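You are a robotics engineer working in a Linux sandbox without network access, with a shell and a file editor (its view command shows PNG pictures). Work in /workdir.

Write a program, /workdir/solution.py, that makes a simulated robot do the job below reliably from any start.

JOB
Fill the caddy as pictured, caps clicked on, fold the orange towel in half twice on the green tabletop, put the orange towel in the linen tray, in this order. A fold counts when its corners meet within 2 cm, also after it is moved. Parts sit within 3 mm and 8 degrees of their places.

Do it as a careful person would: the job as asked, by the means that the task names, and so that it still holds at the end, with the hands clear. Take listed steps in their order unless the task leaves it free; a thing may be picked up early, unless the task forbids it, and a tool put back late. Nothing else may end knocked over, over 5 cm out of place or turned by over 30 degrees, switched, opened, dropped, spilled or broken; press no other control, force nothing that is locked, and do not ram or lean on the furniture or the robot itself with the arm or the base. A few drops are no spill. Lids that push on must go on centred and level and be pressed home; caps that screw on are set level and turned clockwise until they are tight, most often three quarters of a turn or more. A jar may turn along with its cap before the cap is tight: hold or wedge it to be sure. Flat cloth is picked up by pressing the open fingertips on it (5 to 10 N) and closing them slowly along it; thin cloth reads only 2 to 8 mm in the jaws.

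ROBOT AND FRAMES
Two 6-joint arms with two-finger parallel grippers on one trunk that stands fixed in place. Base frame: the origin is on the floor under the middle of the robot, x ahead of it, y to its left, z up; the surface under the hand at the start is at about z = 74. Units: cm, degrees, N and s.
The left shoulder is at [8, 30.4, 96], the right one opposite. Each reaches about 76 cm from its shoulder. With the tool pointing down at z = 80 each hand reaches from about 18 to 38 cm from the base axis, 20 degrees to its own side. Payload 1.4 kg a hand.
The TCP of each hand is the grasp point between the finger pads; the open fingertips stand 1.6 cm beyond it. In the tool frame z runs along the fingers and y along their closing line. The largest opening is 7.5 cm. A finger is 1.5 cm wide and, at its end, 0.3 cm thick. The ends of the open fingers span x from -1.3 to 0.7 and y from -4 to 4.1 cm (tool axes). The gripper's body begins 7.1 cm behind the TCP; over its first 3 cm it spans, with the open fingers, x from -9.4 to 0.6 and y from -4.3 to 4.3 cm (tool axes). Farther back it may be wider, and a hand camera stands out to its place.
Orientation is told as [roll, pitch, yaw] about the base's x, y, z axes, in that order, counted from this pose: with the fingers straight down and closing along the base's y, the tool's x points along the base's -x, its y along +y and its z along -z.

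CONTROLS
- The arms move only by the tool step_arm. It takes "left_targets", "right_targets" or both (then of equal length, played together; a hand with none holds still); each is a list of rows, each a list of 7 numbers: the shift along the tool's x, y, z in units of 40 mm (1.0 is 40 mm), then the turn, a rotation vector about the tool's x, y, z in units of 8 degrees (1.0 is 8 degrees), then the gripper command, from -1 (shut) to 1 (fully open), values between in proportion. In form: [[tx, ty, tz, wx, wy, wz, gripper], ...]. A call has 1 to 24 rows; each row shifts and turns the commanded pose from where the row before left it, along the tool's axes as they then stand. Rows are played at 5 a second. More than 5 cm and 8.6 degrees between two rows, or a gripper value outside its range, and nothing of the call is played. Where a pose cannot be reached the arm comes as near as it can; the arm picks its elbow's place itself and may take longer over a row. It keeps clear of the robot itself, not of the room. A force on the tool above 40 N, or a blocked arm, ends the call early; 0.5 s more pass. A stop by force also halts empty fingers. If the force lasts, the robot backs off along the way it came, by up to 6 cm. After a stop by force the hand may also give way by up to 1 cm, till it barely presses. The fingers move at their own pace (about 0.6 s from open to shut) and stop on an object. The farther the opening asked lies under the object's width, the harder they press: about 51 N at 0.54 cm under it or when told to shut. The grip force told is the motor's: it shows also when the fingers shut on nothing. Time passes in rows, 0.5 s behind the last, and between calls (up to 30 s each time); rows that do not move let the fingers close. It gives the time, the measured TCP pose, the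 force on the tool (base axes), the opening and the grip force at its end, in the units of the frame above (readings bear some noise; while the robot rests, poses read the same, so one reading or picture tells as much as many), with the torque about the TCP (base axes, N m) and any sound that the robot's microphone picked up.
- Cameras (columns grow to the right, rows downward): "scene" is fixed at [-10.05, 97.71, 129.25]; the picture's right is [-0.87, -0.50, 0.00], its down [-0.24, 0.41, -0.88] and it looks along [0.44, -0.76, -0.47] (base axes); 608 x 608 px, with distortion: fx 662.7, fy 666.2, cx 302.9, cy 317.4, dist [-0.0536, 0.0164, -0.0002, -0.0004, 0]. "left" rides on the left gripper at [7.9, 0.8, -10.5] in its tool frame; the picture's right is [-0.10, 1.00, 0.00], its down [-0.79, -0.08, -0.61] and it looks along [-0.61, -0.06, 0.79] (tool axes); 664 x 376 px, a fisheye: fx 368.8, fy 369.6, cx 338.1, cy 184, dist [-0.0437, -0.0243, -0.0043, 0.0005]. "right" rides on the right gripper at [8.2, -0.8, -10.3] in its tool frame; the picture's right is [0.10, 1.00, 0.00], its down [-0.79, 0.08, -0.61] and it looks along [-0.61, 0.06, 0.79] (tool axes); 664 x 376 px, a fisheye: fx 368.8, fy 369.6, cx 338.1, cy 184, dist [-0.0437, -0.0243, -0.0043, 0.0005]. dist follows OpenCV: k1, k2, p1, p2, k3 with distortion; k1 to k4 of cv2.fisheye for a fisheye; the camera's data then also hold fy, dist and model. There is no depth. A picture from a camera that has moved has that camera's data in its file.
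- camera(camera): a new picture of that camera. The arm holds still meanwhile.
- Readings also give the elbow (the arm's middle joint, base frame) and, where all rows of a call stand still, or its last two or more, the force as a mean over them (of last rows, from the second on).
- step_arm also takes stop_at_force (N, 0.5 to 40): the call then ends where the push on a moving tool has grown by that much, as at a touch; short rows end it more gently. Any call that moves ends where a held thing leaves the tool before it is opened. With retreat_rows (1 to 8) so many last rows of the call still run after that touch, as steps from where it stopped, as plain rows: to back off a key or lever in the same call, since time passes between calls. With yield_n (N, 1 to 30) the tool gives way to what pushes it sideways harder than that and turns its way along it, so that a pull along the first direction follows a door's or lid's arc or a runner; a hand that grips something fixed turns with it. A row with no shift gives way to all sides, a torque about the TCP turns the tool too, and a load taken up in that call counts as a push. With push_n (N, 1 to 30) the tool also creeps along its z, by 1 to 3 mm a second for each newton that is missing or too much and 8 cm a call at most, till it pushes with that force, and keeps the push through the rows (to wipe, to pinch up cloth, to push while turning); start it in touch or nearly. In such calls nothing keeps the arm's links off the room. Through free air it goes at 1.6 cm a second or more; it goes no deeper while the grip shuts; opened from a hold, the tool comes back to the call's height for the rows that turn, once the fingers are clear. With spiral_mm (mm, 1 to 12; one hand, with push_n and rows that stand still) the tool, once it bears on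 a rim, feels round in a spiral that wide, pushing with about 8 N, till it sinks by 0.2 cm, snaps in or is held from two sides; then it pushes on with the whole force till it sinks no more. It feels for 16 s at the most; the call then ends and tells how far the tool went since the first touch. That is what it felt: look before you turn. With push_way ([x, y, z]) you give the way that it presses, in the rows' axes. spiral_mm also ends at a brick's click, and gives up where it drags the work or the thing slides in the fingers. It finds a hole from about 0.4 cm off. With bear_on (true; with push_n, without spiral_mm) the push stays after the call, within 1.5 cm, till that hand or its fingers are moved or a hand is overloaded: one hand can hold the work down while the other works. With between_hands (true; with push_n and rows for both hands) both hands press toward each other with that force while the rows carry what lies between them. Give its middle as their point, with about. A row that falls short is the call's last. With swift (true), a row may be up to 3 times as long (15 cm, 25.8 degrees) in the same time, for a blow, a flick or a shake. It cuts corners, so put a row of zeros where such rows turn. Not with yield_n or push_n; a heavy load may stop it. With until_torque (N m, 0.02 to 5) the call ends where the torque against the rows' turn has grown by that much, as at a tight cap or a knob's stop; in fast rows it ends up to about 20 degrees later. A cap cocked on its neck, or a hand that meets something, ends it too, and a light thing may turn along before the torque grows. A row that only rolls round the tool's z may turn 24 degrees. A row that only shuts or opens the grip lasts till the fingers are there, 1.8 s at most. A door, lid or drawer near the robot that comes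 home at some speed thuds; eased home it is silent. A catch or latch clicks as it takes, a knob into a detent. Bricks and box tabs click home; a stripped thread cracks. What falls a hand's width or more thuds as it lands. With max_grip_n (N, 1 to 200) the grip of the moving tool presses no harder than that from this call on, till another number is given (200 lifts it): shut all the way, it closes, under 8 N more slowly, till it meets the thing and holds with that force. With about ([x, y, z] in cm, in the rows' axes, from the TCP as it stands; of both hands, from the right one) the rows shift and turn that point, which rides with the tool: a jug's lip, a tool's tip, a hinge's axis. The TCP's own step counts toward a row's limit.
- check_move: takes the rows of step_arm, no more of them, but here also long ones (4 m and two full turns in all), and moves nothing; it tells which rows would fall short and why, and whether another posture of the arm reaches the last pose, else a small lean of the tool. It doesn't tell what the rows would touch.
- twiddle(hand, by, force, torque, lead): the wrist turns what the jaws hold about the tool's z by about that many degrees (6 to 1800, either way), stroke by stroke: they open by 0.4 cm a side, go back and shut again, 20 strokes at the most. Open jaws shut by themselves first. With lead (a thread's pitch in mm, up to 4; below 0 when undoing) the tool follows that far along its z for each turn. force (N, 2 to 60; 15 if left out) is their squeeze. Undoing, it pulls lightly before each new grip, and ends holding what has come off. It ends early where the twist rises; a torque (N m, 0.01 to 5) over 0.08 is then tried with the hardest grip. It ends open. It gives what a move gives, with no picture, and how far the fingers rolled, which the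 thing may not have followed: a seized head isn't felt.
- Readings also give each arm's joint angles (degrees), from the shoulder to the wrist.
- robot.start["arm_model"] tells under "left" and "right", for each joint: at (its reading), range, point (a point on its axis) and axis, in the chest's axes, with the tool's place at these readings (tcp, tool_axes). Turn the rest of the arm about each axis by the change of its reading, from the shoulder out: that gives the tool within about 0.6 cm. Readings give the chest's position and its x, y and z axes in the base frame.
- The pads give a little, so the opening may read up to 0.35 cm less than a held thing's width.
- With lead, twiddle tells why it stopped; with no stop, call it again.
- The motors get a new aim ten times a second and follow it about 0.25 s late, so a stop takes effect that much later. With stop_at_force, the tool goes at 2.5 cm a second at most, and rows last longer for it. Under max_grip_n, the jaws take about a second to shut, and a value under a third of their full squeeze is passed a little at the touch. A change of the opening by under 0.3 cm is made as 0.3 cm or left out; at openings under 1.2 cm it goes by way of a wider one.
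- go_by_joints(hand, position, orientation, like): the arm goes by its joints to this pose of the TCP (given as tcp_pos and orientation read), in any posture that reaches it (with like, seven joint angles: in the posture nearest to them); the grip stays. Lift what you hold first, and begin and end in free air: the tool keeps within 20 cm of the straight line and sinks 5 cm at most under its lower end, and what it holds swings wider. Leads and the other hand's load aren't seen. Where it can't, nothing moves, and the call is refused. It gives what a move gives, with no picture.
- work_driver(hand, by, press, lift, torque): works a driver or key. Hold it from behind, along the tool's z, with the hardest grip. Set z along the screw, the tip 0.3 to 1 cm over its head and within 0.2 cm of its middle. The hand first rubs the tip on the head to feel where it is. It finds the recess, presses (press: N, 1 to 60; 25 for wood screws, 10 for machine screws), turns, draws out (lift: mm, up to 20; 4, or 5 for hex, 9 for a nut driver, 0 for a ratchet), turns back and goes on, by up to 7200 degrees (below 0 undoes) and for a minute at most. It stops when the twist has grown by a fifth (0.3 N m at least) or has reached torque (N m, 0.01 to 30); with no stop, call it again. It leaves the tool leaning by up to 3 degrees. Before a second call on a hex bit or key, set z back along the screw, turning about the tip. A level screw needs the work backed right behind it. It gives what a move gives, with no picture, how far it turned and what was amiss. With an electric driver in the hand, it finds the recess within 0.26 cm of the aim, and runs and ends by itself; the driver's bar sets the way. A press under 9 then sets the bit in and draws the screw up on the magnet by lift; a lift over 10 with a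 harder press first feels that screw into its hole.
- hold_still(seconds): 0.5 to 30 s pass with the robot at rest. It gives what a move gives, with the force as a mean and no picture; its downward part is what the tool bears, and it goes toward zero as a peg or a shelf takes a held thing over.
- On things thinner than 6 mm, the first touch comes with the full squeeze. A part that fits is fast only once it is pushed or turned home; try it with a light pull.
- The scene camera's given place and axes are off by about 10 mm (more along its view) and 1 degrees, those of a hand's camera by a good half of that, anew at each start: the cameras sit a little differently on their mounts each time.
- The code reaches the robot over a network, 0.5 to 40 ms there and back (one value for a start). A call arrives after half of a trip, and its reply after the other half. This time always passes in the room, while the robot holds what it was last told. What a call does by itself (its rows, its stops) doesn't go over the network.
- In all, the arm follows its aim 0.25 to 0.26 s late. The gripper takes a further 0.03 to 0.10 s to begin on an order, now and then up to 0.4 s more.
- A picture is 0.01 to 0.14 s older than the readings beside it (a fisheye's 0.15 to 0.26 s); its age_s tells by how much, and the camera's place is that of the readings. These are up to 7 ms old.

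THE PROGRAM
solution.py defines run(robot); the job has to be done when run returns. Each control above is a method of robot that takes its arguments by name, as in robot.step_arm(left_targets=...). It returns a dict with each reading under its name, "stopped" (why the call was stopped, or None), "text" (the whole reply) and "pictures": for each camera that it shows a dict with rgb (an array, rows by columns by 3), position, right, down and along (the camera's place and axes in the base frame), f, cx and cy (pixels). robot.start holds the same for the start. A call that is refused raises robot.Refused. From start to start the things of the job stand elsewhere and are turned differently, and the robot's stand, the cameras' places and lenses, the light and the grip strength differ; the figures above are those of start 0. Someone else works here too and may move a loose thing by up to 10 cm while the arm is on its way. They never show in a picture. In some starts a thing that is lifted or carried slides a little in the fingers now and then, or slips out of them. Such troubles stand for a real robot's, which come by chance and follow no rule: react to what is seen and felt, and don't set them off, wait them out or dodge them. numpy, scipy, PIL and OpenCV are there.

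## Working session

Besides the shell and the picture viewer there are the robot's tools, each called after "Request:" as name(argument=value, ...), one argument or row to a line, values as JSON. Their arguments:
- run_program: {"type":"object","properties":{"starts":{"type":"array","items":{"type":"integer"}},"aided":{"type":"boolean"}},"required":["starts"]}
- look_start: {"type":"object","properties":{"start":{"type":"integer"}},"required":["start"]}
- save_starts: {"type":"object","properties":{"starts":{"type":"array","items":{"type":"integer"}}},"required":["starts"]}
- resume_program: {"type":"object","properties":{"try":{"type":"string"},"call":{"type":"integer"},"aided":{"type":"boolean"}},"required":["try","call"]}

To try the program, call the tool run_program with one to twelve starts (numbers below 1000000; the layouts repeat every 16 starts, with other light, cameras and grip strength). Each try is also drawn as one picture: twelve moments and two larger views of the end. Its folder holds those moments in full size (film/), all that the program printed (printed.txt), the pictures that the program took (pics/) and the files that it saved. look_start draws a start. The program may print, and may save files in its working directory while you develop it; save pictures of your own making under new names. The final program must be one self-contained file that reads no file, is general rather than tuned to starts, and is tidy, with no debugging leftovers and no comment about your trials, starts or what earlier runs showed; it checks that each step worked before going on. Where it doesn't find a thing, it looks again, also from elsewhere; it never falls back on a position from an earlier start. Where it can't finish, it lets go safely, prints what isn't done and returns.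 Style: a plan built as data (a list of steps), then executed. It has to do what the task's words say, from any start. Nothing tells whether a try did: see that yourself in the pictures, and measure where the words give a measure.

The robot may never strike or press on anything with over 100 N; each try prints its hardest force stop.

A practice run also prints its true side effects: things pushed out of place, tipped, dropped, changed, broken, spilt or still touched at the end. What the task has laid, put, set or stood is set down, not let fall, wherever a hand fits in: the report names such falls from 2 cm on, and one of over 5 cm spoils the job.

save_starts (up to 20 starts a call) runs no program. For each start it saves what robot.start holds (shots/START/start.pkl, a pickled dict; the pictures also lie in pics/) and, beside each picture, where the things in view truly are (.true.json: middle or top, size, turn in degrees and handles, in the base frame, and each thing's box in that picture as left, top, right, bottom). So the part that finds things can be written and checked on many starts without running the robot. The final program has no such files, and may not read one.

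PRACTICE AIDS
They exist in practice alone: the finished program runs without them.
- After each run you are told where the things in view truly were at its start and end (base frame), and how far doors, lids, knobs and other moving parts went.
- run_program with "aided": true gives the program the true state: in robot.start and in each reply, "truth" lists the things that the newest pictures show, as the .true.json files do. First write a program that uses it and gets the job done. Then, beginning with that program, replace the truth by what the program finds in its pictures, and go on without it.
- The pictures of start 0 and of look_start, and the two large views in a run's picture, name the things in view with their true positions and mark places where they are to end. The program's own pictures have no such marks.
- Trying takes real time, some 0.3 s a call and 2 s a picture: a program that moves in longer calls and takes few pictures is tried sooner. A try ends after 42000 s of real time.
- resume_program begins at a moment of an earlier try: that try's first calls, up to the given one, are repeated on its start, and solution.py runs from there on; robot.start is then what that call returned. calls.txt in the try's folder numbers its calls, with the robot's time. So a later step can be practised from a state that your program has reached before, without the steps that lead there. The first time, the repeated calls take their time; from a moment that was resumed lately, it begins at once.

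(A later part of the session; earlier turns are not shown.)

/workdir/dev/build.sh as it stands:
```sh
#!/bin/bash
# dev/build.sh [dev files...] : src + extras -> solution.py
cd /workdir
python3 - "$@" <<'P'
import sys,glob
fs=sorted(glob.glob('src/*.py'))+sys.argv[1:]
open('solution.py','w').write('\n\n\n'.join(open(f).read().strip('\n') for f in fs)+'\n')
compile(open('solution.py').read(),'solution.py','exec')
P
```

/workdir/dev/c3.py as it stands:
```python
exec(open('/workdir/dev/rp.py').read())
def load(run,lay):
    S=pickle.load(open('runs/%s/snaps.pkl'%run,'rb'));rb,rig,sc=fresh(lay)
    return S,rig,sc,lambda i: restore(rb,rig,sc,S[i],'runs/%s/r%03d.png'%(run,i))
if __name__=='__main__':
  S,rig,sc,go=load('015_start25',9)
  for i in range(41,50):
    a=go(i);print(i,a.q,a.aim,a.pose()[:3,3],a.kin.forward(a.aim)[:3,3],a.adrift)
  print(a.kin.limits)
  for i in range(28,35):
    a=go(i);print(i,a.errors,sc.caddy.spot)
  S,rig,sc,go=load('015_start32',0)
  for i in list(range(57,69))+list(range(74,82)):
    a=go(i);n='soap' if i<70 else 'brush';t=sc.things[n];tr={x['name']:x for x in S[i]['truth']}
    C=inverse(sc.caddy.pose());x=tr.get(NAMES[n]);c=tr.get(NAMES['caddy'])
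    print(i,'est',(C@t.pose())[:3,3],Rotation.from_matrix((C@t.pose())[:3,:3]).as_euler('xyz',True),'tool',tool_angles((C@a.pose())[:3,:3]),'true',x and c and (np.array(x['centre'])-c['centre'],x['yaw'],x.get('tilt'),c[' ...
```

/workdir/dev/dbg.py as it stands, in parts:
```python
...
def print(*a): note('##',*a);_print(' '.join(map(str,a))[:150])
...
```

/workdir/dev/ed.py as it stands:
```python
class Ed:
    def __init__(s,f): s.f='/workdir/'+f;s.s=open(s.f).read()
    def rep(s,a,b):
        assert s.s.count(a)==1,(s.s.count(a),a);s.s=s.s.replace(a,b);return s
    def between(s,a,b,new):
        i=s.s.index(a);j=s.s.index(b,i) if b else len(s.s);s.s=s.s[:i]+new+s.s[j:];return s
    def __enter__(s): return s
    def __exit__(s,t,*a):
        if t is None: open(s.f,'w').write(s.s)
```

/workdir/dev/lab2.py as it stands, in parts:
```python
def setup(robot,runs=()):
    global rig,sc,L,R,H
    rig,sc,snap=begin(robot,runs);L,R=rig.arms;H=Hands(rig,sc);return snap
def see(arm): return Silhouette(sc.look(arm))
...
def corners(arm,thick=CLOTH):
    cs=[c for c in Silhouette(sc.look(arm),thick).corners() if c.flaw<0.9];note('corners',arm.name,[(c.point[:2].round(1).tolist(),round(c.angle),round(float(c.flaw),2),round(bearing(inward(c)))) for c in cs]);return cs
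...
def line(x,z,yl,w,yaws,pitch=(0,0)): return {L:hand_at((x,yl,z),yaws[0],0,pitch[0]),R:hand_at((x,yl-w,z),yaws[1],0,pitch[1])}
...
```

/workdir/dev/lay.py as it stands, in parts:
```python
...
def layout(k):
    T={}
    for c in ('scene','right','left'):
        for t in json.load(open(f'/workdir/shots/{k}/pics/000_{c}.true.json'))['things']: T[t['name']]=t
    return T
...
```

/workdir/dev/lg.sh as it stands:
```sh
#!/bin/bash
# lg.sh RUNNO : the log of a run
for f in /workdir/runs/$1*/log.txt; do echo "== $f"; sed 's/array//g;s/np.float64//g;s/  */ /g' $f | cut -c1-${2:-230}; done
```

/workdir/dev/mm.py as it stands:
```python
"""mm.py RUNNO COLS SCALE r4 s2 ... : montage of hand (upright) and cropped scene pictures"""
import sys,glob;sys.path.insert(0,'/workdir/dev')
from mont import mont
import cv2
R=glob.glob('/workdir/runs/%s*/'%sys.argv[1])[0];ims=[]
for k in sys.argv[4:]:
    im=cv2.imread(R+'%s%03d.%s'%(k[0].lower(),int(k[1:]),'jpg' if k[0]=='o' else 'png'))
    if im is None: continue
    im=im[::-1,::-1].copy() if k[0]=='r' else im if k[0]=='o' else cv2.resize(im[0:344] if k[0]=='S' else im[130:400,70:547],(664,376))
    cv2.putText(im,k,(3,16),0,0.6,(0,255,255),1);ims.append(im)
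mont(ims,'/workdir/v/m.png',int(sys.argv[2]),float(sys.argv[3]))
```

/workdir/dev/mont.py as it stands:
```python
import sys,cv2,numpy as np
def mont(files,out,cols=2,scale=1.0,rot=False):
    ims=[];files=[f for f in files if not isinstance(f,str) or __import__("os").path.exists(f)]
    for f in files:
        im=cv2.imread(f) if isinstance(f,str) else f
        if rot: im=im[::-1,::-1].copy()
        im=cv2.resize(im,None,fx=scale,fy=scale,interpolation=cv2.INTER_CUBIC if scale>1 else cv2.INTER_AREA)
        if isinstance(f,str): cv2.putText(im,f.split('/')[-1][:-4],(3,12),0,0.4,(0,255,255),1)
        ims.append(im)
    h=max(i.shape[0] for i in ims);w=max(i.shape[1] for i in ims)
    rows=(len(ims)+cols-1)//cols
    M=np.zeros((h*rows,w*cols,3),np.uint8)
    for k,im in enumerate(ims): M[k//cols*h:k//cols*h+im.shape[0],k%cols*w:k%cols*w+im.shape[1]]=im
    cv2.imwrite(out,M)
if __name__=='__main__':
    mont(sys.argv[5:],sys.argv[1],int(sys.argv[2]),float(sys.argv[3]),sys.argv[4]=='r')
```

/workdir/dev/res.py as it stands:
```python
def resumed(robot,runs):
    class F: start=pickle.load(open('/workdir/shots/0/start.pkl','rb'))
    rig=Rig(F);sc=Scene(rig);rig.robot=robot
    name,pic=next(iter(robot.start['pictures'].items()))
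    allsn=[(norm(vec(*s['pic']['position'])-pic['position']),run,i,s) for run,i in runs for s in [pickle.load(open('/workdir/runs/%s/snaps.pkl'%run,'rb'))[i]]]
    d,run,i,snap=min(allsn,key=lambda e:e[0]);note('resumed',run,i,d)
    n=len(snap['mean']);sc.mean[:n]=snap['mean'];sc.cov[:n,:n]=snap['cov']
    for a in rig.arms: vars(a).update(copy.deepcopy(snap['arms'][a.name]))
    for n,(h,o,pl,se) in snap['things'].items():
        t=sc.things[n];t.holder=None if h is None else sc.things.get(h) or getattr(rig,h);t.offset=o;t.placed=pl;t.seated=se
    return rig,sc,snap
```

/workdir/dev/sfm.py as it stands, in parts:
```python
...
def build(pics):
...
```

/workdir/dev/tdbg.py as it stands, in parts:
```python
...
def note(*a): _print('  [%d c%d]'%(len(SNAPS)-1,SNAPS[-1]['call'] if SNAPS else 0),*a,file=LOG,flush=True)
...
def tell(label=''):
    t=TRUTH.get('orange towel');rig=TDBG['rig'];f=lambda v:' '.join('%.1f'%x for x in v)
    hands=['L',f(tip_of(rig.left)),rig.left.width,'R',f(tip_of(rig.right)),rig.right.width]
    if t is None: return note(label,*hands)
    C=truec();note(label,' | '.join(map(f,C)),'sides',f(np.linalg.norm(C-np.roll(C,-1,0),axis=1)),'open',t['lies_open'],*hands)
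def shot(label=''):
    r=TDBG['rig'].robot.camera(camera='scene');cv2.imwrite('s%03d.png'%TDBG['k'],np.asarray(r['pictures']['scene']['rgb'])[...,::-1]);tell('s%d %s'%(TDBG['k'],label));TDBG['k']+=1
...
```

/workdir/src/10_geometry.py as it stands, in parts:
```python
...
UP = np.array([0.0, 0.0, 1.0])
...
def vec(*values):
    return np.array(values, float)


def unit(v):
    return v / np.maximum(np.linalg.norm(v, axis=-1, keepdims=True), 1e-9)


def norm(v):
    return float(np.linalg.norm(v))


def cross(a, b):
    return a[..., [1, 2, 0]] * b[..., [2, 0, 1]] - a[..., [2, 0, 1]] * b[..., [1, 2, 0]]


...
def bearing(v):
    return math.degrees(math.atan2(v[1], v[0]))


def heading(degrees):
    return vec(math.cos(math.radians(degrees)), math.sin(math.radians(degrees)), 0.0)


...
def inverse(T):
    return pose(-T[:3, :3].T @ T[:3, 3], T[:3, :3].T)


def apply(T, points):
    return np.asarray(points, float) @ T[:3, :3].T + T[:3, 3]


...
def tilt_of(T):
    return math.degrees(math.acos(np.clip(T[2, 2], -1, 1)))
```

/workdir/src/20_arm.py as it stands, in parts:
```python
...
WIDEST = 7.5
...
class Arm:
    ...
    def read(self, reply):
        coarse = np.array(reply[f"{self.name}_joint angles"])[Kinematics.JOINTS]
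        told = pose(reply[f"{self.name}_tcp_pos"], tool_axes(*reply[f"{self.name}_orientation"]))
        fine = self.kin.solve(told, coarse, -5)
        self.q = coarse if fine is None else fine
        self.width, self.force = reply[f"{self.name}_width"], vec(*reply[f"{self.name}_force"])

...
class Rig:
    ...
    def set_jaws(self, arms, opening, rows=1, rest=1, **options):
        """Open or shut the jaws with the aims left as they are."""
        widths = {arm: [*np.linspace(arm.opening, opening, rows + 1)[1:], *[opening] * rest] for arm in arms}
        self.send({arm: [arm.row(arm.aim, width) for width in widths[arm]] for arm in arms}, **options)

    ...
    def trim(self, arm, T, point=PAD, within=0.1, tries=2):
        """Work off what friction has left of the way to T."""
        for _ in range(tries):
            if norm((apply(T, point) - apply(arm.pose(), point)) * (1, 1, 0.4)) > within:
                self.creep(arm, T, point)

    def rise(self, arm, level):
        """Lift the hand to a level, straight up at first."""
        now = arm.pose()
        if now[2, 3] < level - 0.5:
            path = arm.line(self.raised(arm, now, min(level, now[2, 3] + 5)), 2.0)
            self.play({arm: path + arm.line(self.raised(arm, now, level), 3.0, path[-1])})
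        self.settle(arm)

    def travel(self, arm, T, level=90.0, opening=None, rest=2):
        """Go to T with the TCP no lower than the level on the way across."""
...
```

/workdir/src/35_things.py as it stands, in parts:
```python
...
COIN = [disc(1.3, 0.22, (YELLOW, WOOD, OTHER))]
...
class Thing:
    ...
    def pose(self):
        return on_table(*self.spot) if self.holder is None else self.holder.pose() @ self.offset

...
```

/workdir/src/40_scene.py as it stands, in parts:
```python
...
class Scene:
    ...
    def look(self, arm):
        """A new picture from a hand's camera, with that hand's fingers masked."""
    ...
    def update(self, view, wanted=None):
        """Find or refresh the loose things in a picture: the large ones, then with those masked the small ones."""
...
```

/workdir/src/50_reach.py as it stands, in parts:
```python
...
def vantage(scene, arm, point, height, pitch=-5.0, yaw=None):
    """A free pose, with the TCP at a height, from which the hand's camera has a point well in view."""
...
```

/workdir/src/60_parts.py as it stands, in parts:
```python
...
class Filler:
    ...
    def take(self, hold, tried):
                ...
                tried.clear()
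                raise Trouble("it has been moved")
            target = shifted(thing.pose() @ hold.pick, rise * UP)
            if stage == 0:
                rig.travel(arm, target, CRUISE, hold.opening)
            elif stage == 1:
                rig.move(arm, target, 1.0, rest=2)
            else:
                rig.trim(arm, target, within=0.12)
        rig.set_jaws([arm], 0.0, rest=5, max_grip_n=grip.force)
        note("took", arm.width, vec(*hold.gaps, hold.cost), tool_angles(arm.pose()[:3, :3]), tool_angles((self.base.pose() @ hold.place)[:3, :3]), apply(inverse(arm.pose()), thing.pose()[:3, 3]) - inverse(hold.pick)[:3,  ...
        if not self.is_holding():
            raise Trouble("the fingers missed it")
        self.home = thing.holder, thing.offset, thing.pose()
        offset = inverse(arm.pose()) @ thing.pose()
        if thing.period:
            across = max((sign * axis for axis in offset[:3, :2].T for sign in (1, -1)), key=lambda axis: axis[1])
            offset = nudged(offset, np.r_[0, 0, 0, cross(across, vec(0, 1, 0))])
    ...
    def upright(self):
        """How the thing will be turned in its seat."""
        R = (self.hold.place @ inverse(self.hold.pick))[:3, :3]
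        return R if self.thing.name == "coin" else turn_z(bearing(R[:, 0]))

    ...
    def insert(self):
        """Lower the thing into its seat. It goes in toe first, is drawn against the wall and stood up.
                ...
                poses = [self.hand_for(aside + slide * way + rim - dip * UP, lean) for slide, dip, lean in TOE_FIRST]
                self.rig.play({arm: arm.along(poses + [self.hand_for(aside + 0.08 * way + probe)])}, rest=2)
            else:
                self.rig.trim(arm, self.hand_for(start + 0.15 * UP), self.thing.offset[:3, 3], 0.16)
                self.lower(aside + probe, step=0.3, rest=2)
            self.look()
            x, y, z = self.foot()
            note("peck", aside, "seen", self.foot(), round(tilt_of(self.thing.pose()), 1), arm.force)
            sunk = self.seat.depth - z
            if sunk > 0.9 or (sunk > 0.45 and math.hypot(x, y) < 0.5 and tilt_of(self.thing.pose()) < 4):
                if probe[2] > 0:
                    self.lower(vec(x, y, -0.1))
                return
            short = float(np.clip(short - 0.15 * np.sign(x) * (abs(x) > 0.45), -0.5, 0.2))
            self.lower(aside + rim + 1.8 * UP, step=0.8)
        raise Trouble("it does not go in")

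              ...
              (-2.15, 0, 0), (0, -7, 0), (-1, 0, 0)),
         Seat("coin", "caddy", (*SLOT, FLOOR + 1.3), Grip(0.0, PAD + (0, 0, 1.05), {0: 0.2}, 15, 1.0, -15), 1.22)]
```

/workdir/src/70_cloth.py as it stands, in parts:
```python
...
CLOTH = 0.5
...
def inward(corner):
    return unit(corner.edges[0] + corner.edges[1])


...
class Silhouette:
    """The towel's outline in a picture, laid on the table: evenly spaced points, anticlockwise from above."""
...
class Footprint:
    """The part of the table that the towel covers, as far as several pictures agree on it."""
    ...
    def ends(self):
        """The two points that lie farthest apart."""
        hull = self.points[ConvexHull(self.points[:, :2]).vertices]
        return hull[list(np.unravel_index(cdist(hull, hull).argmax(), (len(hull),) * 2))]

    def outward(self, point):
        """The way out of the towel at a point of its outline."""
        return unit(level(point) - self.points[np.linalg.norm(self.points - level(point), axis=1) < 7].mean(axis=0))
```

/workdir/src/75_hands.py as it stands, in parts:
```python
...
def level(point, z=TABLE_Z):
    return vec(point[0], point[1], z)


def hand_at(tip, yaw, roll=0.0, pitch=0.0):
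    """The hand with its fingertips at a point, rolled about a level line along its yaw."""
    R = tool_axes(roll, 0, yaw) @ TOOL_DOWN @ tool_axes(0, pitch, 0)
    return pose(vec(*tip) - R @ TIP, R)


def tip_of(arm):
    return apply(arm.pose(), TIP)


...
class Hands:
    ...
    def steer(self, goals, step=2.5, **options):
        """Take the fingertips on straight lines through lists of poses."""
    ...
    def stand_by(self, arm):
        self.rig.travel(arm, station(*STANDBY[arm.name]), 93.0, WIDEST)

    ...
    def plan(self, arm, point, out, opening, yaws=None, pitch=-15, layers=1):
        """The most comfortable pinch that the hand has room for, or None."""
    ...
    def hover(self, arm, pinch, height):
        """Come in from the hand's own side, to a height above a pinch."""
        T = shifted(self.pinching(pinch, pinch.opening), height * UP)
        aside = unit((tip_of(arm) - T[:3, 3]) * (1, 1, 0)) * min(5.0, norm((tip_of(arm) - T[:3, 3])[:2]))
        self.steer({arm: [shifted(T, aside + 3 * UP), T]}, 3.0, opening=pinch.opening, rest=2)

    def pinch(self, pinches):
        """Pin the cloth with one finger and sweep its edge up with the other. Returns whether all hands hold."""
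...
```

```bash
cd /workdir; dev/lg.sh 050 150 | grep -a "==\|TRUE\|##\|end\|\] \['"; sed -n 1,62p src/40_scene.py; sed -n 160,206p src/40_scene.py
```

```text
== /workdir/runs/050_start36/log.txt
 [10 c31] TRUE rel [3.3 7.3 4.2] 0 caddy [54.9 31.5 75.7]
 [18 c52] TRUE rel [3.3 1. 4.2] 0 caddy [54.9 31.5 75.7]
 [26 c73] TRUE rel [ 3.3 -5.2 4.2] 0 caddy [54.9 31.5 75.7]
 [34 c98] TRUE rel [0. 0. 5.] 0 caddy [54.9 31.5 75.7]
 [44 c130] TRUE rel [0. 0. 5.] 0 caddy [54.9 31.5 75.7]
 [52 c155] TRUE rel [0. 0. 5.] 0 caddy [54.9 31.5 75.7]
 [60 c175] TRUE rel [-3.1 1.7 0.2] 0 caddy [54.9 31.5 75.7]
 [70 c201] TRUE rel [-3.1 -5. 0.4] 0 caddy [54.9 31.5 75.7]
 [78 c222] TRUE rel [-3. 7.7 2.6] 0 caddy [54.9 31.5 75.7]
 [86 c243] TRUE rel [ 3.5 -9.7 0.4] 20 caddy [54.9 31.5 75.7]
 [87 c246] ['green bottle', 'caddy', 'coin holder', 'blue bottle']
 [88 c248] ['caddy', 'coin holder']
 [89 c250] ['coin holder', 'tray']
 [90 c252] ['tray']
 [91 c254] ['caddy', 'tray']
 [92 c255] end [ 50.52 -47. 19.02] [51.14 9.89 12.11] [55.5 31.07 -0.34]
== /workdir/runs/050_start47/log.txt
 [10 c30] TRUE rel [3.3 7.3 4.2] 0 caddy [49.9 31.5 75.7]
 [18 c52] TRUE rel [3.3 1.1 4.2] 0 caddy [49.9 31.5 75.7]
 [26 c75] TRUE rel [ 3.3 -5.1 4.2] 0 caddy [49.9 31.5 75.7]
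 [34 c100] TRUE rel [0. 0. 5.] 0 caddy [49.9 31.5 75.7]
 [42 c126] TRUE rel [0. 0. 5.] 0 caddy [49.9 31.5 75.7]
 [54 c163] TRUE rel [0. 0. 5.] 0 caddy [49.9 31.5 75.7]
 [62 c186] TRUE rel [-3.2 1.6 0.2] 0 caddy [49.9 31.5 75.7]
 [70 c209] TRUE rel [-3.2 -5.1 0.4] 0 caddy [49.9 31.5 75.7]
 [78 c232] TRUE rel [-3. 7.8 2.6] 0 caddy [49.9 31.5 75.7]
 [97 c293] ## coin: it does not go in
 [117 c362] ## coin: it does not go in
 [137 c426] ## coin: it does not go in
 [157 c494] ## coin: it does not go in
 [161 c506] ## coin: the fingers missed it
 [180 c568] ## coin: it does not go in
 [200 c637] ## coin: it does not go in
 [220 c701] ## coin: it does not go in
 [221 c704] ## TROUBLE the arm did not follow
 [222 c711] ['pink bottle', 'caddy']
 [223 c713] ['caddy']
 [224 c715] ['tray']
 [225 c717] ['tray']
 [226 c719] ['caddy', 'tray']
 [227 c720] end [ 50.54 -52.95 -10.31] [37.7 19.57 -0.53] [48.93 30.92 -5.81]
# ---------------------------------------------------------------- where things are

class Scene:
    """A Kalman filter over both arms' errors and the spots of the things on the table."""

    def __init__(self, rig):
        self.rig, self.things = rig, job_things()
        self.caddy, self.tray = self.things["caddy"], self.things["tray"]
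        size = len(Arm.ERRORS)
        self.mean = np.r_[Arm.ERRORS, Arm.ERRORS, np.zeros(3 * len(self.things))]
        self.cov = np.diag(np.r_[Arm.SPREADS, Arm.SPREADS, np.ones(3 * len(self.things))] ** 2)
        for i, arm in enumerate(rig.arms):
            arm.index, arm.errors = np.arange(size) + i * size, self.mean[i * size:(i + 1) * size]
        for i, thing in enumerate(self.things.values()):
            first = 2 * size + 3 * i
            thing.index, thing.spot = np.arange(3) + first, self.mean[first:first + 3]

    def look(self, arm):
        """A new picture from a hand's camera, with that hand's fingers masked."""
        view = View(self.rig.robot.camera(camera=arm.name)["pictures"][arm.name])
        local, kept = arm.index[15:], math.exp(-arm.travelled / 45)
        self.mean[local] *= kept
        self.cov[local] *= kept
        self.cov[:, local] *= kept
        self.cov[local, local] += (1 - kept ** 2) * Arm.SPREADS[15:] ** 2
        view.arm, view.pose, arm.travelled = arm, arm.camera(), 0.0
        fingers = finger_shape(round(max(arm.width, 0.0), 2))
        if arm.width > 3 and not self.held_by(arm):
            self.measure_fingers(view, fingers)
        robot = view.cover(fingers, arm.pose(), 5) | view.facing(FURNITURE[:1])
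        view.labels[robot & view.showing(1 << DARK | 1 << GREY)] = UNSEEN
        view.labels[view.cover(fingers, arm.pose(), 1)] = UNSEEN
        return view

    def held_by(self, arm):
        return [thing for thing in self.things.values() if thing.holder is arm]

    def rates(self, view, where, index):
        """How the pose at which something appears in a picture changes with the state."""
        H, seen = np.zeros((6, len(self.mean))), where()
        for i in np.r_[view.arm.index, index].astype(int):
            self.mean[i] += 0.01
            H[:, i] = difference(view.pose @ inverse(view.arm.camera()) @ where(), seen) / 0.01
            self.mean[i] -= 0.01
        return H

    def correct(self, view, H, spread, step, information):
        """Take in a fitted pose, which lies a step from the expected one."""
        prior = np.linalg.inv(spread)
        gain = self.cov @ H.T @ prior
        self.mean += gain @ step
        self.cov -= gain @ (spread - np.linalg.inv(prior + information)) @ gain.T
        view.pose = view.arm.camera()

    def measure_fingers(self, view, fingers):
        tool, H = view.arm.pose(), self.rates(view, view.arm.pose, [])
        spread = H @ self.cov @ H.T + np.linalg.inv(stiffness(0.12, 0.5))
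        reach = 40 if spread[0, 0] > 0.1 else 10
        fit = fit_outline(view, fingers, tool, np.linalg.inv(spread), reach=reach, against_dark=True)
        if fit.good(35, 0.5):
            self.correct(view, H, spread, difference(fit.pose, tool), fit.information)

                yaw = bearing(seen_a - seen_b) - bearing(a - b)
                pairs.append((-norm(a - b), vec(*((seen_a + seen_b) / 2 - turn_z(yaw)[:2, :2] @ (a + b) / 2), yaw)))
        return [spot for _, spot in sorted(pairs, key=lambda pair: pair[0])][:5]

    def may_lie_at(self, spot):
        """Loose things lie between the robot and the picture board, whose drawings are not to be taken for them."""
        x, y, _ = apply(inverse(self.caddy.pose()), (*spot[:2], TABLE_Z))
        return self.caddy.found and spot[0] > 12 and -34 < x < 8.5 and -50 < y < 30

    def update(self, view, wanted=None):
        """Find or refresh the loose things in a picture: the large ones, then with those masked the small ones."""
        seen, things = set(), list(self.things.values())
        for group in [things[:5]] + [[thing] for thing in things[5:]]:
            for thing in group:
                if thing.holder is None and thing.name != "coin" and (thing is not self.tray or view.arm is self.rig.right):
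                    due = thing.found and self.in_plain_sight(view, thing)
                    if self.find(view, thing, 14.0 if due or thing is wanted else 0.0):
                        seen.add(thing)
                    elif due and self.shows_table(view, thing):
                        thing.lose()
                elif thing.seated and thing.name.endswith("bottle") and self.measure(view, thing, share=0.7):
                    seen.add(thing)
            for thing in group:
                if thing.found:
                    self.mask(view, thing)
        return seen

    def mask(self, view, thing):
        """Blank a thing out of a picture, but for what stands before it."""
        T, own = thing.pose(), np.zeros(view.labels.shape, bool)
        for colours in {piece.colours for piece in thing.shape}:
            own |= view.cover([piece for piece in thing.shape if piece.colours == colours], T, 2) & view.showing(colours or thing.colours)
        for shape, place in self.around(view, thing):
            if norm(place[:3, 3] - view.eye) < norm(T[:3, 3] - view.eye) + 6 * (thing is self.caddy) and shape is not CADDY:
                own &= ~view.cover(shape, place, 3)
        view.labels[own] = UNSEEN

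    def glance(self):
        """Take hints of where missing things may be from the room's camera."""
        view = View(self.rig.robot.camera(camera="scene")["pictures"]["scene"])
        for thing in self.things.values():
            if thing.found:
                self.mask(view, thing)
        for thing in self.things.values():
            if not thing.found and thing.holder is None and thing is not self.tray:
                thing.hints += self.candidates(view, thing, vec(40, 25), 45.0)[:2]
```

```bash
cd /workdir
sed 's/array//g;s/  */ /g' runs/050_start47/log.txt | awk '/c232\] TRUE/{f=1} f' | head -32 | cut -c1-190; python3 dev/mm.py 050_start47 3 0.6 o80 o81 o82 o83 o84 o85
```

```text
 [78 c232] TRUE rel [-3. 7.8 2.6] 0 caddy [49.9 31.5 75.7]
 [78 c232] coin
 [81 c238] took 0.21 [6.62 1.43 0.65] [ 0.02 -14.08 0.37] [ 9. -40. 0.29] [-0.65 -0.16 -0.11]
 [83 c245] bring ['caddy']
 [85 c250] peck [-0.2 0. 0. ] seen [ 0.07 -0.04 0.71] 26.9 [-2.5 0.5 4.6]
 [87 c257] peck [-0.2 -0.1 0. ] seen [-0.18 -0.08 0.71] 26.7 [-1.7 0.5 6.8]
 [89 c264] peck [-0.2 0.1 0. ] seen [ 0.18 -0.07 0.63] 25.9 [-4.2 0.6 4.8]
 [91 c272] peck [-0.2 0. 0. ] seen [ 0.16 -0.01 0.73] 27.2 [-1.5 0. 5.3]
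 [93 c279] peck [-0.2 -0.22 0. ] seen [-0.12 -0.1 0.68] 26.2 [-4.9 0.7 5.4]
 [95 c285] peck [-0.2 0.22 0. ] seen [ 0.53 -0.08 0.74] 27.9 [0.1 0.3 4.3]
 [97 c293] peck [-0.35 0. 0. ] seen [-0.14 -0.07 0.71] 26.8 [-4.8 -0.8 6.1]
 [97 c293] ## coin: it does not go in
 [101 c305] took 0.21 [4.38 1.43 0.77] [ 0.07 -0.01 0.6 ] [ 9. -40. 0.31] [ 0.03 -0.13 -0.14]
 [103 c312] bring ['caddy']
 [105 c317] peck [-0.2 0. 0. ] seen [ 0.12 -0.24 0.95] 41.4 [-2.2 1.5 4.1]
 [107 c324] peck [-0.2 -0.1 0. ] seen [ 0.1 -0.18 0.99] 41.3 [-6.6 2.1 6.7]
 [109 c332] peck [-0.2 0.1 0. ] seen [ 0.51 -0.23 1.04] 42.2 [-5.2 0.6 5.7]
 [111 c339] peck [-0.35 0. 0. ] seen [ 0.06 -0.22 0.94] 42.0 [-1.7 0.6 7.2]
 [113 c347] peck [-0.35 -0.22 0. ] seen [-0.31 -0.2 0.83] 41.5 [-4.4 1.6 7.5]
 [115 c354] peck [-0.35 0.22 0. ] seen [0.3 0.22 1.26] 43.0 [-2.3 0.4 7.2]
 [117 c362] peck [-0.35 0. 0. ] seen [-0.25 -0.17 0.81] 41.5 [-5.3 0.7 6.8]
 [117 c362] ## coin: it does not go in
 [121 c374] took 0.21 [4.53 1.43 0.77] [ -0.11 -30.18 0.68] [ 9. -40. 0.31] [ 0.1 -0.04 0.08]
 [123 c379] bring ['caddy']
 [125 c384] peck [-0.2 0. 0. ] seen [ 0.04 -0.19 0.64] 13.3 [-1.5 1.5 4.6]
 [127 c391] peck [-0.2 -0.1 0. ] seen [ 0.13 -0.15 0.64] 13.2 [-0.6 0.2 7.2]
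 [129 c398] peck [-0.2 0.1 0. ] seen [ 0.41 -0.13 0.73] 12.7 [-6.2 1. 5.7]
 [131 c405] peck [-0.2 0. 0. ] seen [ 0.13 -0.19 0.73] 13.3 [-0.2 0.3 5.5]
 [133 c413] peck [-0.2 -0.22 0. ] seen [-0.02 -0.17 0.71] 12.9 [-2.7 0.7 7.1]
 [135 c419] peck [-0.2 0.22 0. ] seen [0.3 0.05 0.98] 13.4 [-0.5 0.3 4.8]
 [137 c426] peck [-0.2 0. 0. ] seen [ 0.21 -0.16 0.99] 13.7 [-1.6 0. 6.6]
 [137 c426] ## coin: it does not go in
```

View /workdir/v/m.png

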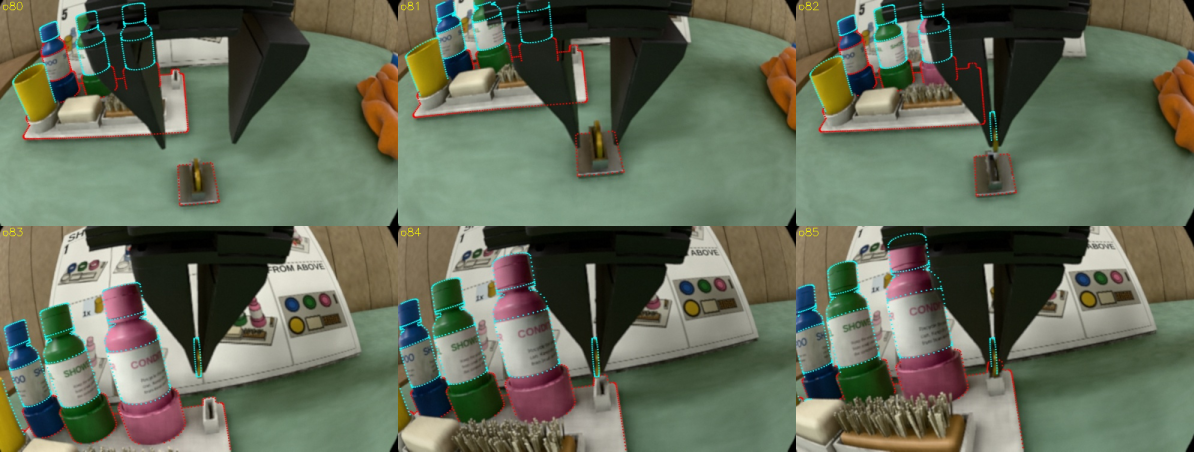

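```bash
cd /workdir; sed -n 238,244p runs/050_start47/calls.txt | cut -c1-200; cat > dev/t1.py <<'E'
__name__='x';exec(open('/workdir/dev/c3.py').read())
S,rig,sc,go=load('050_start47',15)
for i in (79,80,81,82,85):
    a=go(i);c=sc.things['coin'];print(i,a.q,a.way,a.aim-a.q,'tool',a.pose()[:3,3],'coin in tool',apply(inverse(a.pose()),c.pose()[:3,3]),sc.things['coin holder'].spot,[t['centre'] for t in S[i]['truth'] if 'coin' in t['name']])
    if i==81:
        v=sc.look(a);sc.update(v,c.holder);print(' after',apply(inverse(a.pose()),c.pose()[:3,3]))
E
python3 dev/t1.py; sed -n 206,260p src/40_scene.py; sed -n 26,35p src/35_things.py;sed -n 48,69p src/35_things.py; sed -n 94,120p src/35_things.py
```

```text
238 385.3 s camera
239 386.5 s step_arm
240 387.2 s step_arm
241 390.3 s step_arm
242 391.8 s step_arm
243 391.8 s camera
244 395.8 s step_arm
79 [ 24.32  -5.34 127.19  42.55  96.08  23.09] [ 1 -1  1 -1  1  1] [ 0.35 -0.4   0.8  -0.75  0.5   0.6 ] tool [29.39 19.49 90.28] coin in tool [-3.81  0.83 16.1 ] [37.3  20.32  0.42] [[37.3, 20.4, 75.8]]
80 [ 17.38  18.7  123.83  21.95  94.04  17.03] [-1  1  1 -1 -1 -1] [-0.19  0.75  0.68 -0.87 -0.2  -0.25] tool [36.59 20.27 81.  ] coin in tool [0.64 0.05 5.26] [37.3  20.32  0.47] [[37.3, 20.4, 75.8]]
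81 [ 17.32  23.65 126.64  14.41  94.35  16.89] [-1  1  1 -1  1 -1] [-0.2   1.05  0.51 -1.31  0.4  -0.15] tool [36.47 20.38 77.71] coin in tool [-0.31 -0.07  2.1 ] [37.3  20.32  0.51] [[37.3, 20.4, 75.8]]
 after [-0.38 -0.12  2.06]
82 [ 17.16  18.78 125.11  20.85  93.8   16.83] [-1 -1 -1  1 -1 -1] [-0.22 -0.33 -0.66  0.06 -0.05 -0.13] tool [36.11 20.46 80.42] coin in tool [-0.77 -0.    1.84] [37.3  20.32  0.51] [[37.4, 20.5, 78.9]]
85 [ 15.81  36.28 114.09  -8.97 108.24  12.8 ] [-1  1  1 -1 -1 -1] [-0.23  2.1   0.57 -1.59 -0.38 -0.21] tool [51.25 21.52 77.68] coin in tool [-0.77  0.    1.84] [37.3  20.32  0.54] [[53.0, 21.7, 76.8]]

    def shows_table(self, view, thing):
        """Whether there is bare table where a thing should surely be."""
        sure = np.trace(self.spread_of(view, thing)[1][:2, :2]) < 0.5
        return sure and (view.labels[view.cover(thing.shape, thing.pose())] == TABLE).mean() > 0.7

    def refit(self, view, thing, about, prior):
        """The pose of a thing that may be off the table, fitted about one of its points, or None."""
        others, expected = self.around(view, thing), thing.pose()
        if thing.name == "soap":
            view = copy.copy(view)
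            white = view.cover(CADDY, self.caddy.pose(), 3) & view.showing(self.things["soap"].colours)
            beside = white & ~view.cover(thing.shape, expected, 10)
            if beside.sum() > 300:
                plain = white & (cv2.blur(view.creamy, (3, 3)) < np.median(view.creamy[beside]) + 0.2)
                view.labels = np.where(plain, OTHER, view.labels)
            others = [([piece.painted(OTHER) for piece in shape] if shape is CADDY else shape, T) for shape, T in others]
        shape = [piece.moved(-about) for piece in thing.shape]
        if thing.name == "brush":
            shape[1] = shape[1].painted(WOOD, YELLOW, ORANGE, OTHER)
        for reach in (12, 30):
            fit = fit_outline(view, shape, expected @ pose(about), prior, others, reach=reach)
            if fit.good(12, 0.55):
                return fit.pose @ pose(-about)
        return None

    def measure_held(self, view, thing):
        """Refit how a thing sits in the fingers. Returns whether it showed."""
        tool = view.arm.pose()
        axes = np.kron(np.eye(2), tool[:3, :3])
        prior = axes @ stiffness((0.3, 0.1, 0.3), (1.5, 4, 0.7 if thing.period else 2)) @ axes.T
        seen = self.refit(view, thing, apply(inverse(thing.offset), PAD), prior)
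        if seen is not None:
            thing.offset = inverse(tool) @ seen
        return seen is not None

    def measure_seated(self, view, thing):
        """Refit how a thing sits on another. Returns whether it showed."""
        if thing.name == "brush":
            wood = view.showing(1 << WOOD | 1 << YELLOW | 1 << ORANGE)
            inside, around = (wood & view.cover(thing.shape[1:], thing.pose(), grow) for grow in (3, 25))
            return inside.sum() > max(150, 0.9 * around.sum())
        seen = self.refit(view, thing, vec(0, 0, thing.height / 2), stiffness(0.25, 5))
        if seen is not None:
            thing.offset = inverse(thing.holder.pose()) @ seen
        return seen is not None


def disc(radius, thickness, colours):
    """A coin about its middle, its faces looking along y."""
    angles = np.arange(24) * np.pi / 12
    return Piece([(radius * math.sin(a), y, radius * math.cos(a)) for a in angles
                  for y in (-thickness / 2, thickness / 2)], colours, 0.15)


@functools.lru_cache(maxsize=64)


MUG = [turned([(2.15, 0), (2.47, 6.95), (2.42, 7.0)], [YELLOW])]
SOAP = [block((3.4, 5.0, 2.17), 0, WHITE, rounding=0.51)]
BRISTLES = (2.2, 6.1, 1.35)
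BRUSH = [block(BRISTLES, 1.15, []), block((2.4, 6.4, 1.2), 0, METAL + (ORANGE,), rounding=0.3)]
ROUGH_BRUSH = [block((2.3, 6.2, 2.4), 0, METAL + (ORANGE,), rounding=0.3), block((1, 1, 0.5), 0.3, (WOOD, YELLOW))]
HOLDER = [block((2.7, 0.9, 2.4), 0.4, []), block((4.0, 3.0, 0.02), 0.38, METAL)]
ROUGH_HOLDER = [block((4.0, 3.0, 0.02), 0.38, METAL), block((1.5, 0.1, 1.5), 1.2, (YELLOW, WOOD))]
COIN = [disc(1.3, 0.22, (YELLOW, WOOD, OTHER))]
CADDY = [block((12.37, 21.6, 0.585), FLOOR - 0.585, WHITE, rounding=0.29),
         turned([(2.65, FLOOR), (2.65, 2.37)], WHITE, MUG_RING),
         block((4.15, 5.7, 0.87), FLOOR, WHITE, SOAP_DISH),
         block((3.15, 7.15, 0.87), FLOOR, WHITE, BRUSH_DISH),
         block((3.45, 1.0, 1.22), FLOOR, WHITE, SLOT)]
CADDY += [ring_shape(COLOURS[name], at)[0] for name, at in RINGS.items()]
TRAY = [Piece([(x * (14 + r * math.cos(a)), y * (9 + r * math.sin(a)), z) for r, z in ((1.35, 0), (1.5, 4.4))
               for a in np.radians(range(0, 91, 22)) for x in (1, -1) for y in (1, -1)], [BLUE], 0.5)]
FURNITURE = [block((40, 90, 11), TABLE_Z, [], (-4.5, 0)), turned([(6, 85), (6, 104)], [], (7, 30.4)),
             turned([(6, 85), (6, 104)], [], (7, -30.4))]


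def job_things():
    things = [Thing("caddy", CADDY, 360)]
    things += [Thing(f"{name} bottle", bottle_shape(colour)) for name, colour in COLOURS.items()]
    things += [Thing("mug", MUG)]
    things += [Thing(f"{name} cap", cap_shape(colour)) for name, colour in COLOURS.items()]
    things += [Thing("soap", SOAP, 180), Thing("brush", BRUSH, 180, ROUGH_BRUSH),
               Thing("coin holder", HOLDER, 180, ROUGH_HOLDER), Thing("coin", COIN, 180), Thing("tray", TRAY, 180)]
    things[-2].put_on(things[-3], pose((0, 0, 1.75)))
    return {thing.name: thing for thing in things}
```

```bash
cd /workdir; python3 - <<'E'
import sys;sys.path.insert(0,'dev')
from ed import Ed
with Ed('src/60_parts.py') as e:
    e.rep("math.hypot(x, y) < 0.5 and tilt_of(self.thing.pose()) < 4)","math.hypot(x, y) < 0.5 and tilt < 4)")
    e.rep("            sunk = self.seat.depth - z\n","            sunk, tilt = self.seat.depth - z, tilt_of(self.thing.pose() @ pose(R=self.upright().T))\n")
    e.rep("PAD + (0, 0, 1.05)","PAD + (0.4, 0, 1.05)")
    e.rep("rig.trim(arm, target, within=0.12)","rig.trim(arm, target, within=0.12)\n                rig.trim(arm, target, within=0.3)")
E
python3 - <<'E'
import sys;sys.path.insert(0,'/workdir/dev')
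from lay import *
for k in range(16):
    t=layout(k)['orange towel'];C=np.array(t['own_corners']);d=C[3]-C[1];a=np.arctan2(d[1],d[0]);R=np.array([[np.cos(a),-np.sin(a)],[np.sin(a),np.cos(a)]])
    print(k,round(np.degrees(a)),((C[:,:2]-t['centre'][:2])@R).round().astype(int).tolist(),C[:,2].tolist(),t['top_z'],t['lies_open'])
E
dev/lg.sh 034 170 | head -14; python3 dev/mm.py 050_start36 2 0.8 r87 r91
```

```text
0 123 [[5, -3], [-11, -2], [-11, 7], [16, -2]] [74.2, 74.3, 75.0, 74.3] 79.9 0.26
1 156 [[5, -3], [-11, -2], [-11, 7], [14, -2]] [74.2, 74.3, 74.8, 74.3] 80.3 0.26
2 162 [[5, -3], [-11, -2], [-11, 7], [13, -2]] [74.2, 74.3, 75.2, 74.3] 80.4 0.25
3 158 [[5, -3], [-11, -2], [-11, 7], [14, -2]] [74.2, 74.3, 74.9, 74.3] 80.2 0.25
4 141 [[5, -3], [-11, -1], [-11, 7], [13, -1]] [74.2, 74.3, 74.7, 74.3] 80.9 0.25
5 128 [[5, -3], [-11, -2], [-11, 7], [13, -2]] [74.2, 74.3, 75.3, 74.3] 80.3 0.26
6 145 [[5, -3], [-11, -2], [-11, 7], [14, -2]] [74.2, 74.3, 75.1, 74.3] 80.2 0.25
7 130 [[5, -3], [-11, -1], [-10, 8], [13, -1]] [74.2, 74.3, 75.0, 74.3] 80.1 0.25
8 154 [[5, -3], [-11, -2], [-11, 7], [16, -2]] [74.2, 74.3, 75.0, 74.3] 80.4 0.25
9 115 [[5, -3], [-11, -2], [-11, 7], [13, -2]] [74.2, 74.3, 75.4, 74.3] 80.0 0.25
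10 120 [[5, -3], [-11, -2], [-11, 7], [16, -2]] [74.2, 74.3, 75.4, 74.3] 80.3 0.26
11 137 [[5, -3], [-11, -2], [-11, 7], [13, -2]] [74.2, 74.3, 75.2, 74.3] 80.3 0.26
12 147 [[5, -3], [-11, -2], [-11, 7], [16, -2]] [74.2, 74.3, 75.1, 74.3] 80.1 0.26
13 160 [[5, -3], [-11, -2], [-11, 7], [14, -2]] [74.2, 74.3, 74.6, 74.3] 80.1 0.26
14 137 [[5, -3], [-11, -2], [-11, 7], [13, -2]] [74.2, 74.3, 75.2, 74.3] 80.3 0.26
15 142 [[5, -3], [-11, -2], [-11, 7], [13, -2]] [74.2, 74.3, 75.5, 74.3] 80.3 0.25
== /workdir/runs/034_start5/log.txt
 [3 c12] ['pink bottle', 'caddy', 'brush']
 [4 c14] ['pink bottle', 'brush', 'green cap', 'green bottle', 'caddy', 'mug', 'blue bottle', 'pink cap']
 [5 c16] ['pink bottle', 'tray']
 [6 c18] ['brush', 'green cap', 'green bottle', 'coin holder', 'mug', 'tray', 'pink cap']
 [8 c23] heap [49.5 -7.02 74. ] 403.5 [44. 8. 74.] [ 57.5 -20.5 74. ]
 [8 c23] s0 49.3 -0.8 74.2 | 58.5 -14.3 74.3 | 51.1 -19.2 75.3 | 43.6 4.9 74.3 sides 16.3 8.9 25.3 8.1 open 0.26 L 27.0 30.2 96.2 7.49 R 28.1 -36.1 96.7 7.49
 [9 c27] pinched right Pinch(point=([ 54.78, -16.92, 74. ]), out=([ 0.61, -0.8 , 0. ]), opening=5.7, yaw=37.251016943865125, pitch=-10) 0.46 0.46
 [10 c32] 49.3 -0.8 74.2 | 58.2 -13.9 76.4 | 51.7 -18.9 75.2 | 43.6 4.9 74.3 sides 16.0 8.3 25.2 8.1 open 0.25 L 27.0 30.2 96.2 7.49 R 54.7 -17.2 76.4 0.46
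 [11 c35] pinched left Pinch(point=([46.11, 4.03, 74. ]), out=([-0.47, 0.88, 0. ]), opening=5.7, yaw=28.033851891463797, pitch=-5) 0.61 0.57
 [12 c40] 49.3 -0.8 74.2 | 56.7 -12.5 83.7 | 49.4 -18.5 80.6 | 43.5 5.9 75.4 sides 16.8 9.9 25.6 8.9 open 0.25 L 46.0 4.1 76.9 0.57 R 53.8 -15.6 84.2 0.46
 [12 c40] span 54 52.54568023361893 0.53 0.46
 [12 c40] s1 hang 28.8 -4.0 76.6 | 31.8 -44.9 98.8 | 23.2 -36.9 86.4 | 25.0 7.0 98.4 sides 46.6 17.1 45.5 24.7 open 0.23 L 27.5 5.4 100.1 0.53 R 27.0 -45.4 99.9 0.46
 [12 c40] s2 ramp 38.4 -3.6 74.3 | 50.8 -44.1 91.0 | 41.8 -36.6 78.4 | 44.5 7.5 89.7 sides 45.5 17.2 45.6 19.9 open 0.24 L 46.2 5.5 91.8 0.53 R 45.9 -45.5 91.6 0.46
```

View /workdir/v/m.png

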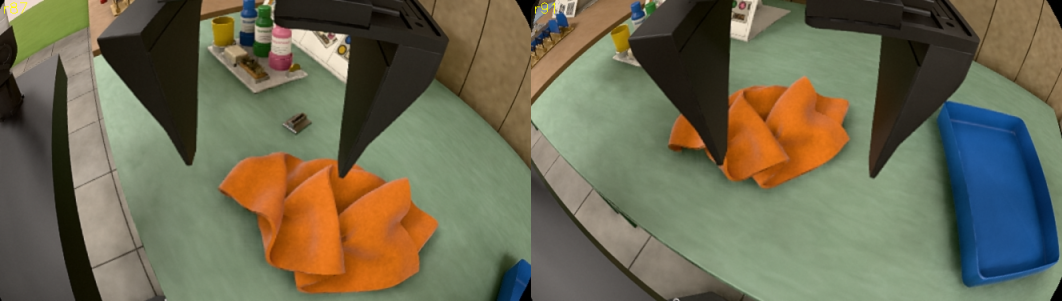

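```bash
cd /workdir
cat > dev/lab3.py <<'E'
class B: c=vec(43,-9,74);yaw=0
def bp(d,s=0,z=0): return B.c+d*heading(B.yaw)+s*heading(B.yaw+90)+z*UP
def held(d,z,w,yaws=(-90,90),pitch=(-10,-10)): return {a:hand_at(bp(d,a.side*w/2,z),B.yaw+y,0,p) for a,y,p in zip((L,R),yaws,pitch)}
def spot(arm,p,thick=CLOTH,lim=3):
    cs=[c for c in Silhouette(sc.look(arm),thick).corners() if norm(c.point-level(p))<lim]
    c=min(cs,key=lambda c:norm(c.point-level(p))/lim+c.flaw,default=None)
    note('corner',arm.name,c and (c.point[:2],round(c.angle),round(float(c.flaw),2),round(bearing(inward(c)))),len(cs),'tip',tip_of(arm));return c
def corner_pinch(arm,c,toward,depth=3.8,side=1.5,pitch=-10):
    i=int(np.argmax(c.edges@unit(level(toward)-c.point)));along=c.edges[i];into=cross(UP,along)*(1-2*i)
    return H.plan(arm,c.point+depth*into+side*along,-into,depth+1.2,[bearing(along)],pitch)
def take_corners(C,toward):
    P={}
    for a,c in C.items():
        H.hover(a,corner_pinch(a,c,toward[a]),2.5);C[a]=c=spot(a,c.point) or c;P[a]=corner_pinch(a,c,toward[a])
    H.pinch(P)
    for a in C: see(a)
    tell('took');return P
def stretch(make,w0,w1=60,step=1.5,lim=1.2):
    for w in np.arange(w0,w1,step):
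        go([make(w)],rest=1);got=norm(tip_of(L)-tip_of(R))
        if w-got>lim: break
    note('span',w,got,L.width,R.width);return got
E
cat > dev/e30.py <<'E'
def body(robot):
    setup(robot,['050_start36'])
    S=[see(R)];F=Footprint(S);rig.travel(R,vantage(sc,R,F.middle,90,0,80),90);S.append(see(R));H.stand_by(R)
    rig.travel(L,vantage(sc,L,F.middle,90,0,-70),93);S.append(see(L));H.stand_by(L);F=Footprint(S)
    a,b=sorted(F.ends(),key=lambda p:-p[1]);note('heap',F.middle,F.area,a,b)
    for arm,e in((R,b),(L,a)):
        out=F.outward(e)
        for depth,opening in((4.5,5.7),(6.5,7)):
            p=H.plan(arm,e-depth*out,out,opening,pitch=-5);H.hover(arm,p,5);see(arm)
            if H.pinch({arm:p}): break
        see(arm);tell()
        if arm is R: H.steer({R:[hand_at(level(a+(10,-24,0),84),p.yaw)]})
    yl=3;yaws=(0,0);d=22
    w=stretch(lambda w:line(42,104,yl,w,yaws),30,step=2)-1
    go([line(27,74+d+4,yl,w,yaws)],rest=8);shot('hang')
    go([line(27,74+d+2,yl,w,yaws),line(46,74+d-4,yl,w,yaws),line(57,74+d-12,yl,w,yaws),line(57,81,yl,w-4,yaws)],step=2,rest=1);shot('laid')
    rig.set_jaws([L],WIDEST,rest=2);rig.rise(L,90);rig.travel(L,vantage(sc,L,level((38,yl-10)),90,0,-30),90)
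    c=spot(L,(38,yl-10),lim=12);take_corners({L:c},{L:tip_of(R)})
    Y=dict(yaws=(-90,0),pitch=(-10,0));H.steer({L:[hand_at(level(c.point+(4,2,0),90),-75)],R:[hand_at(level(tip_of(R)+(-4,3,0),92),0)]})
    w=stretch(lambda w:held(5,33,w,**Y),40);h=26.5
    go([held(5,h+4,w,**Y)],rest=8);see(L);see(R);shot('hang2')
    go([held(-9,h-3,w,**Y)],step=1.5);shot()
    go([held(-17,h-10,w,**Y),held(-18,6,w,**Y)],step=1.5,rest=1);shot();see(L);see(R)
E
dev/build.sh dev/dbg.py dev/res.py dev/tdbg.py dev/lab2.py dev/lab3.py dev/e30.py; cat > dev/b.sh <<'E'
#!/bin/bash
cd /workdir; dev/build.sh dev/dbg.py dev/res.py dev/tdbg.py dev/lab2.py dev/lab3.py dev/$1.py
E
chmod +x dev/b.sh
```

```text
(no output)
```

Request:
resume_program(
  try="050_start36",
  call=255,
  aided=true,
)

```text
start 36: the program ran to its end; ended at 525 s after 66 calls; force stops 0; side effects: kit towel is still touched; picture: runs/051_start36/film.png
truly, at the start (base frame, cm): shampoo bottle middle [27.8, 17.7, 79.1], turned 49.0 degrees; shower gel bottle middle [33.2, 44.6, 79.1], turned -77.0 degrees; conditioner bottle middle [30.1, 26.5, 79.1], turned -146.0 degrees; tooth mug middle [29.7, 38.2, 77.5], turned -1.0 degrees; guest soap middle [31.7, 8.3, 75.1], turned 63.0 degrees; small nail brush middle [45.9, 48.0, 75.2], turned 119.0 degrees; shower coin middle [50.6, 10.3, 75.8], turned -77.0 degrees; blue bottle cap middle [47.5, 15.9, 75.0], turned -74.0 degrees; green bottle cap middle [40.4, 38.8, 75.0], turned 72.0 degrees; pink bottle cap middle [36.2, 20.1, 75.0], turned 7.0 degrees; orange towel middle [44.5, -6.0, 76.1], its own corners [[42.2, -0.8, 74.2], [54.1, -11.9, 74.3], [48.3, -18.4, 74.7], [35.1, 3.6, 74.3]], 25% lying open; green tabletop top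 [57.0, -6.0, 74.0], turned 90.0 degrees; kit basket top [50.6, -46.2, 74.4], turned -71.0 degrees; token holder middle [50.8, 10.3, 74.7], turned -77.0 degrees; shower caddy middle [55.0, 31.5, 75.7], turned -90.0 degrees
truly, at the end (base frame, cm): shampoo bottle middle [58.1, 38.7, 79.9], turned 83.0 degrees; shower gel bottle middle [58.2, 32.5, 79.9], turned -97.0 degrees; conditioner bottle middle [58.2, 26.3, 79.9], turned -146.0 degrees; tooth mug middle [51.9, 39.2, 78.3], turned -10.0 degrees; guest soap middle [51.8, 33.2, 75.9], turned 91.0 degrees; small nail brush middle [51.8, 26.5, 76.1], turned 91.0 degrees; shower coin middle [58.4, 21.8, 76.1], turned -89.0 degrees; blue bottle cap middle [58.1, 38.7, 84.9], turned -54.0 degrees; green bottle cap middle [58.2, 32.5, 84.9], turned 62.0 degrees; pink bottle cap middle [58.2, 26.3, 84.9], turned 18.0 degrees; orange towel middle [26.4, -8.8, 76.4], its own corners [[25.0, 14.8, 79.9], [27.3, -32.2, 77.9], [22.3, -19.6, 74.6], [39.4, 13.2, 74.3]], 40% lying open; green tabletop top [57.0, -6.0, 74.0], turned 90.0 degrees; kit basket top [50.6, -46.2, 74.4], turned -71.0 degrees; token holder middle [50.7, 10.6, 74.7], turned -77.0 degrees; linen tray middle [50.6, -46.2, 76.2], turned -71.0 degrees; shower caddy middle [54.9, 31.5, 75.7], turned -90.0 degrees
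```

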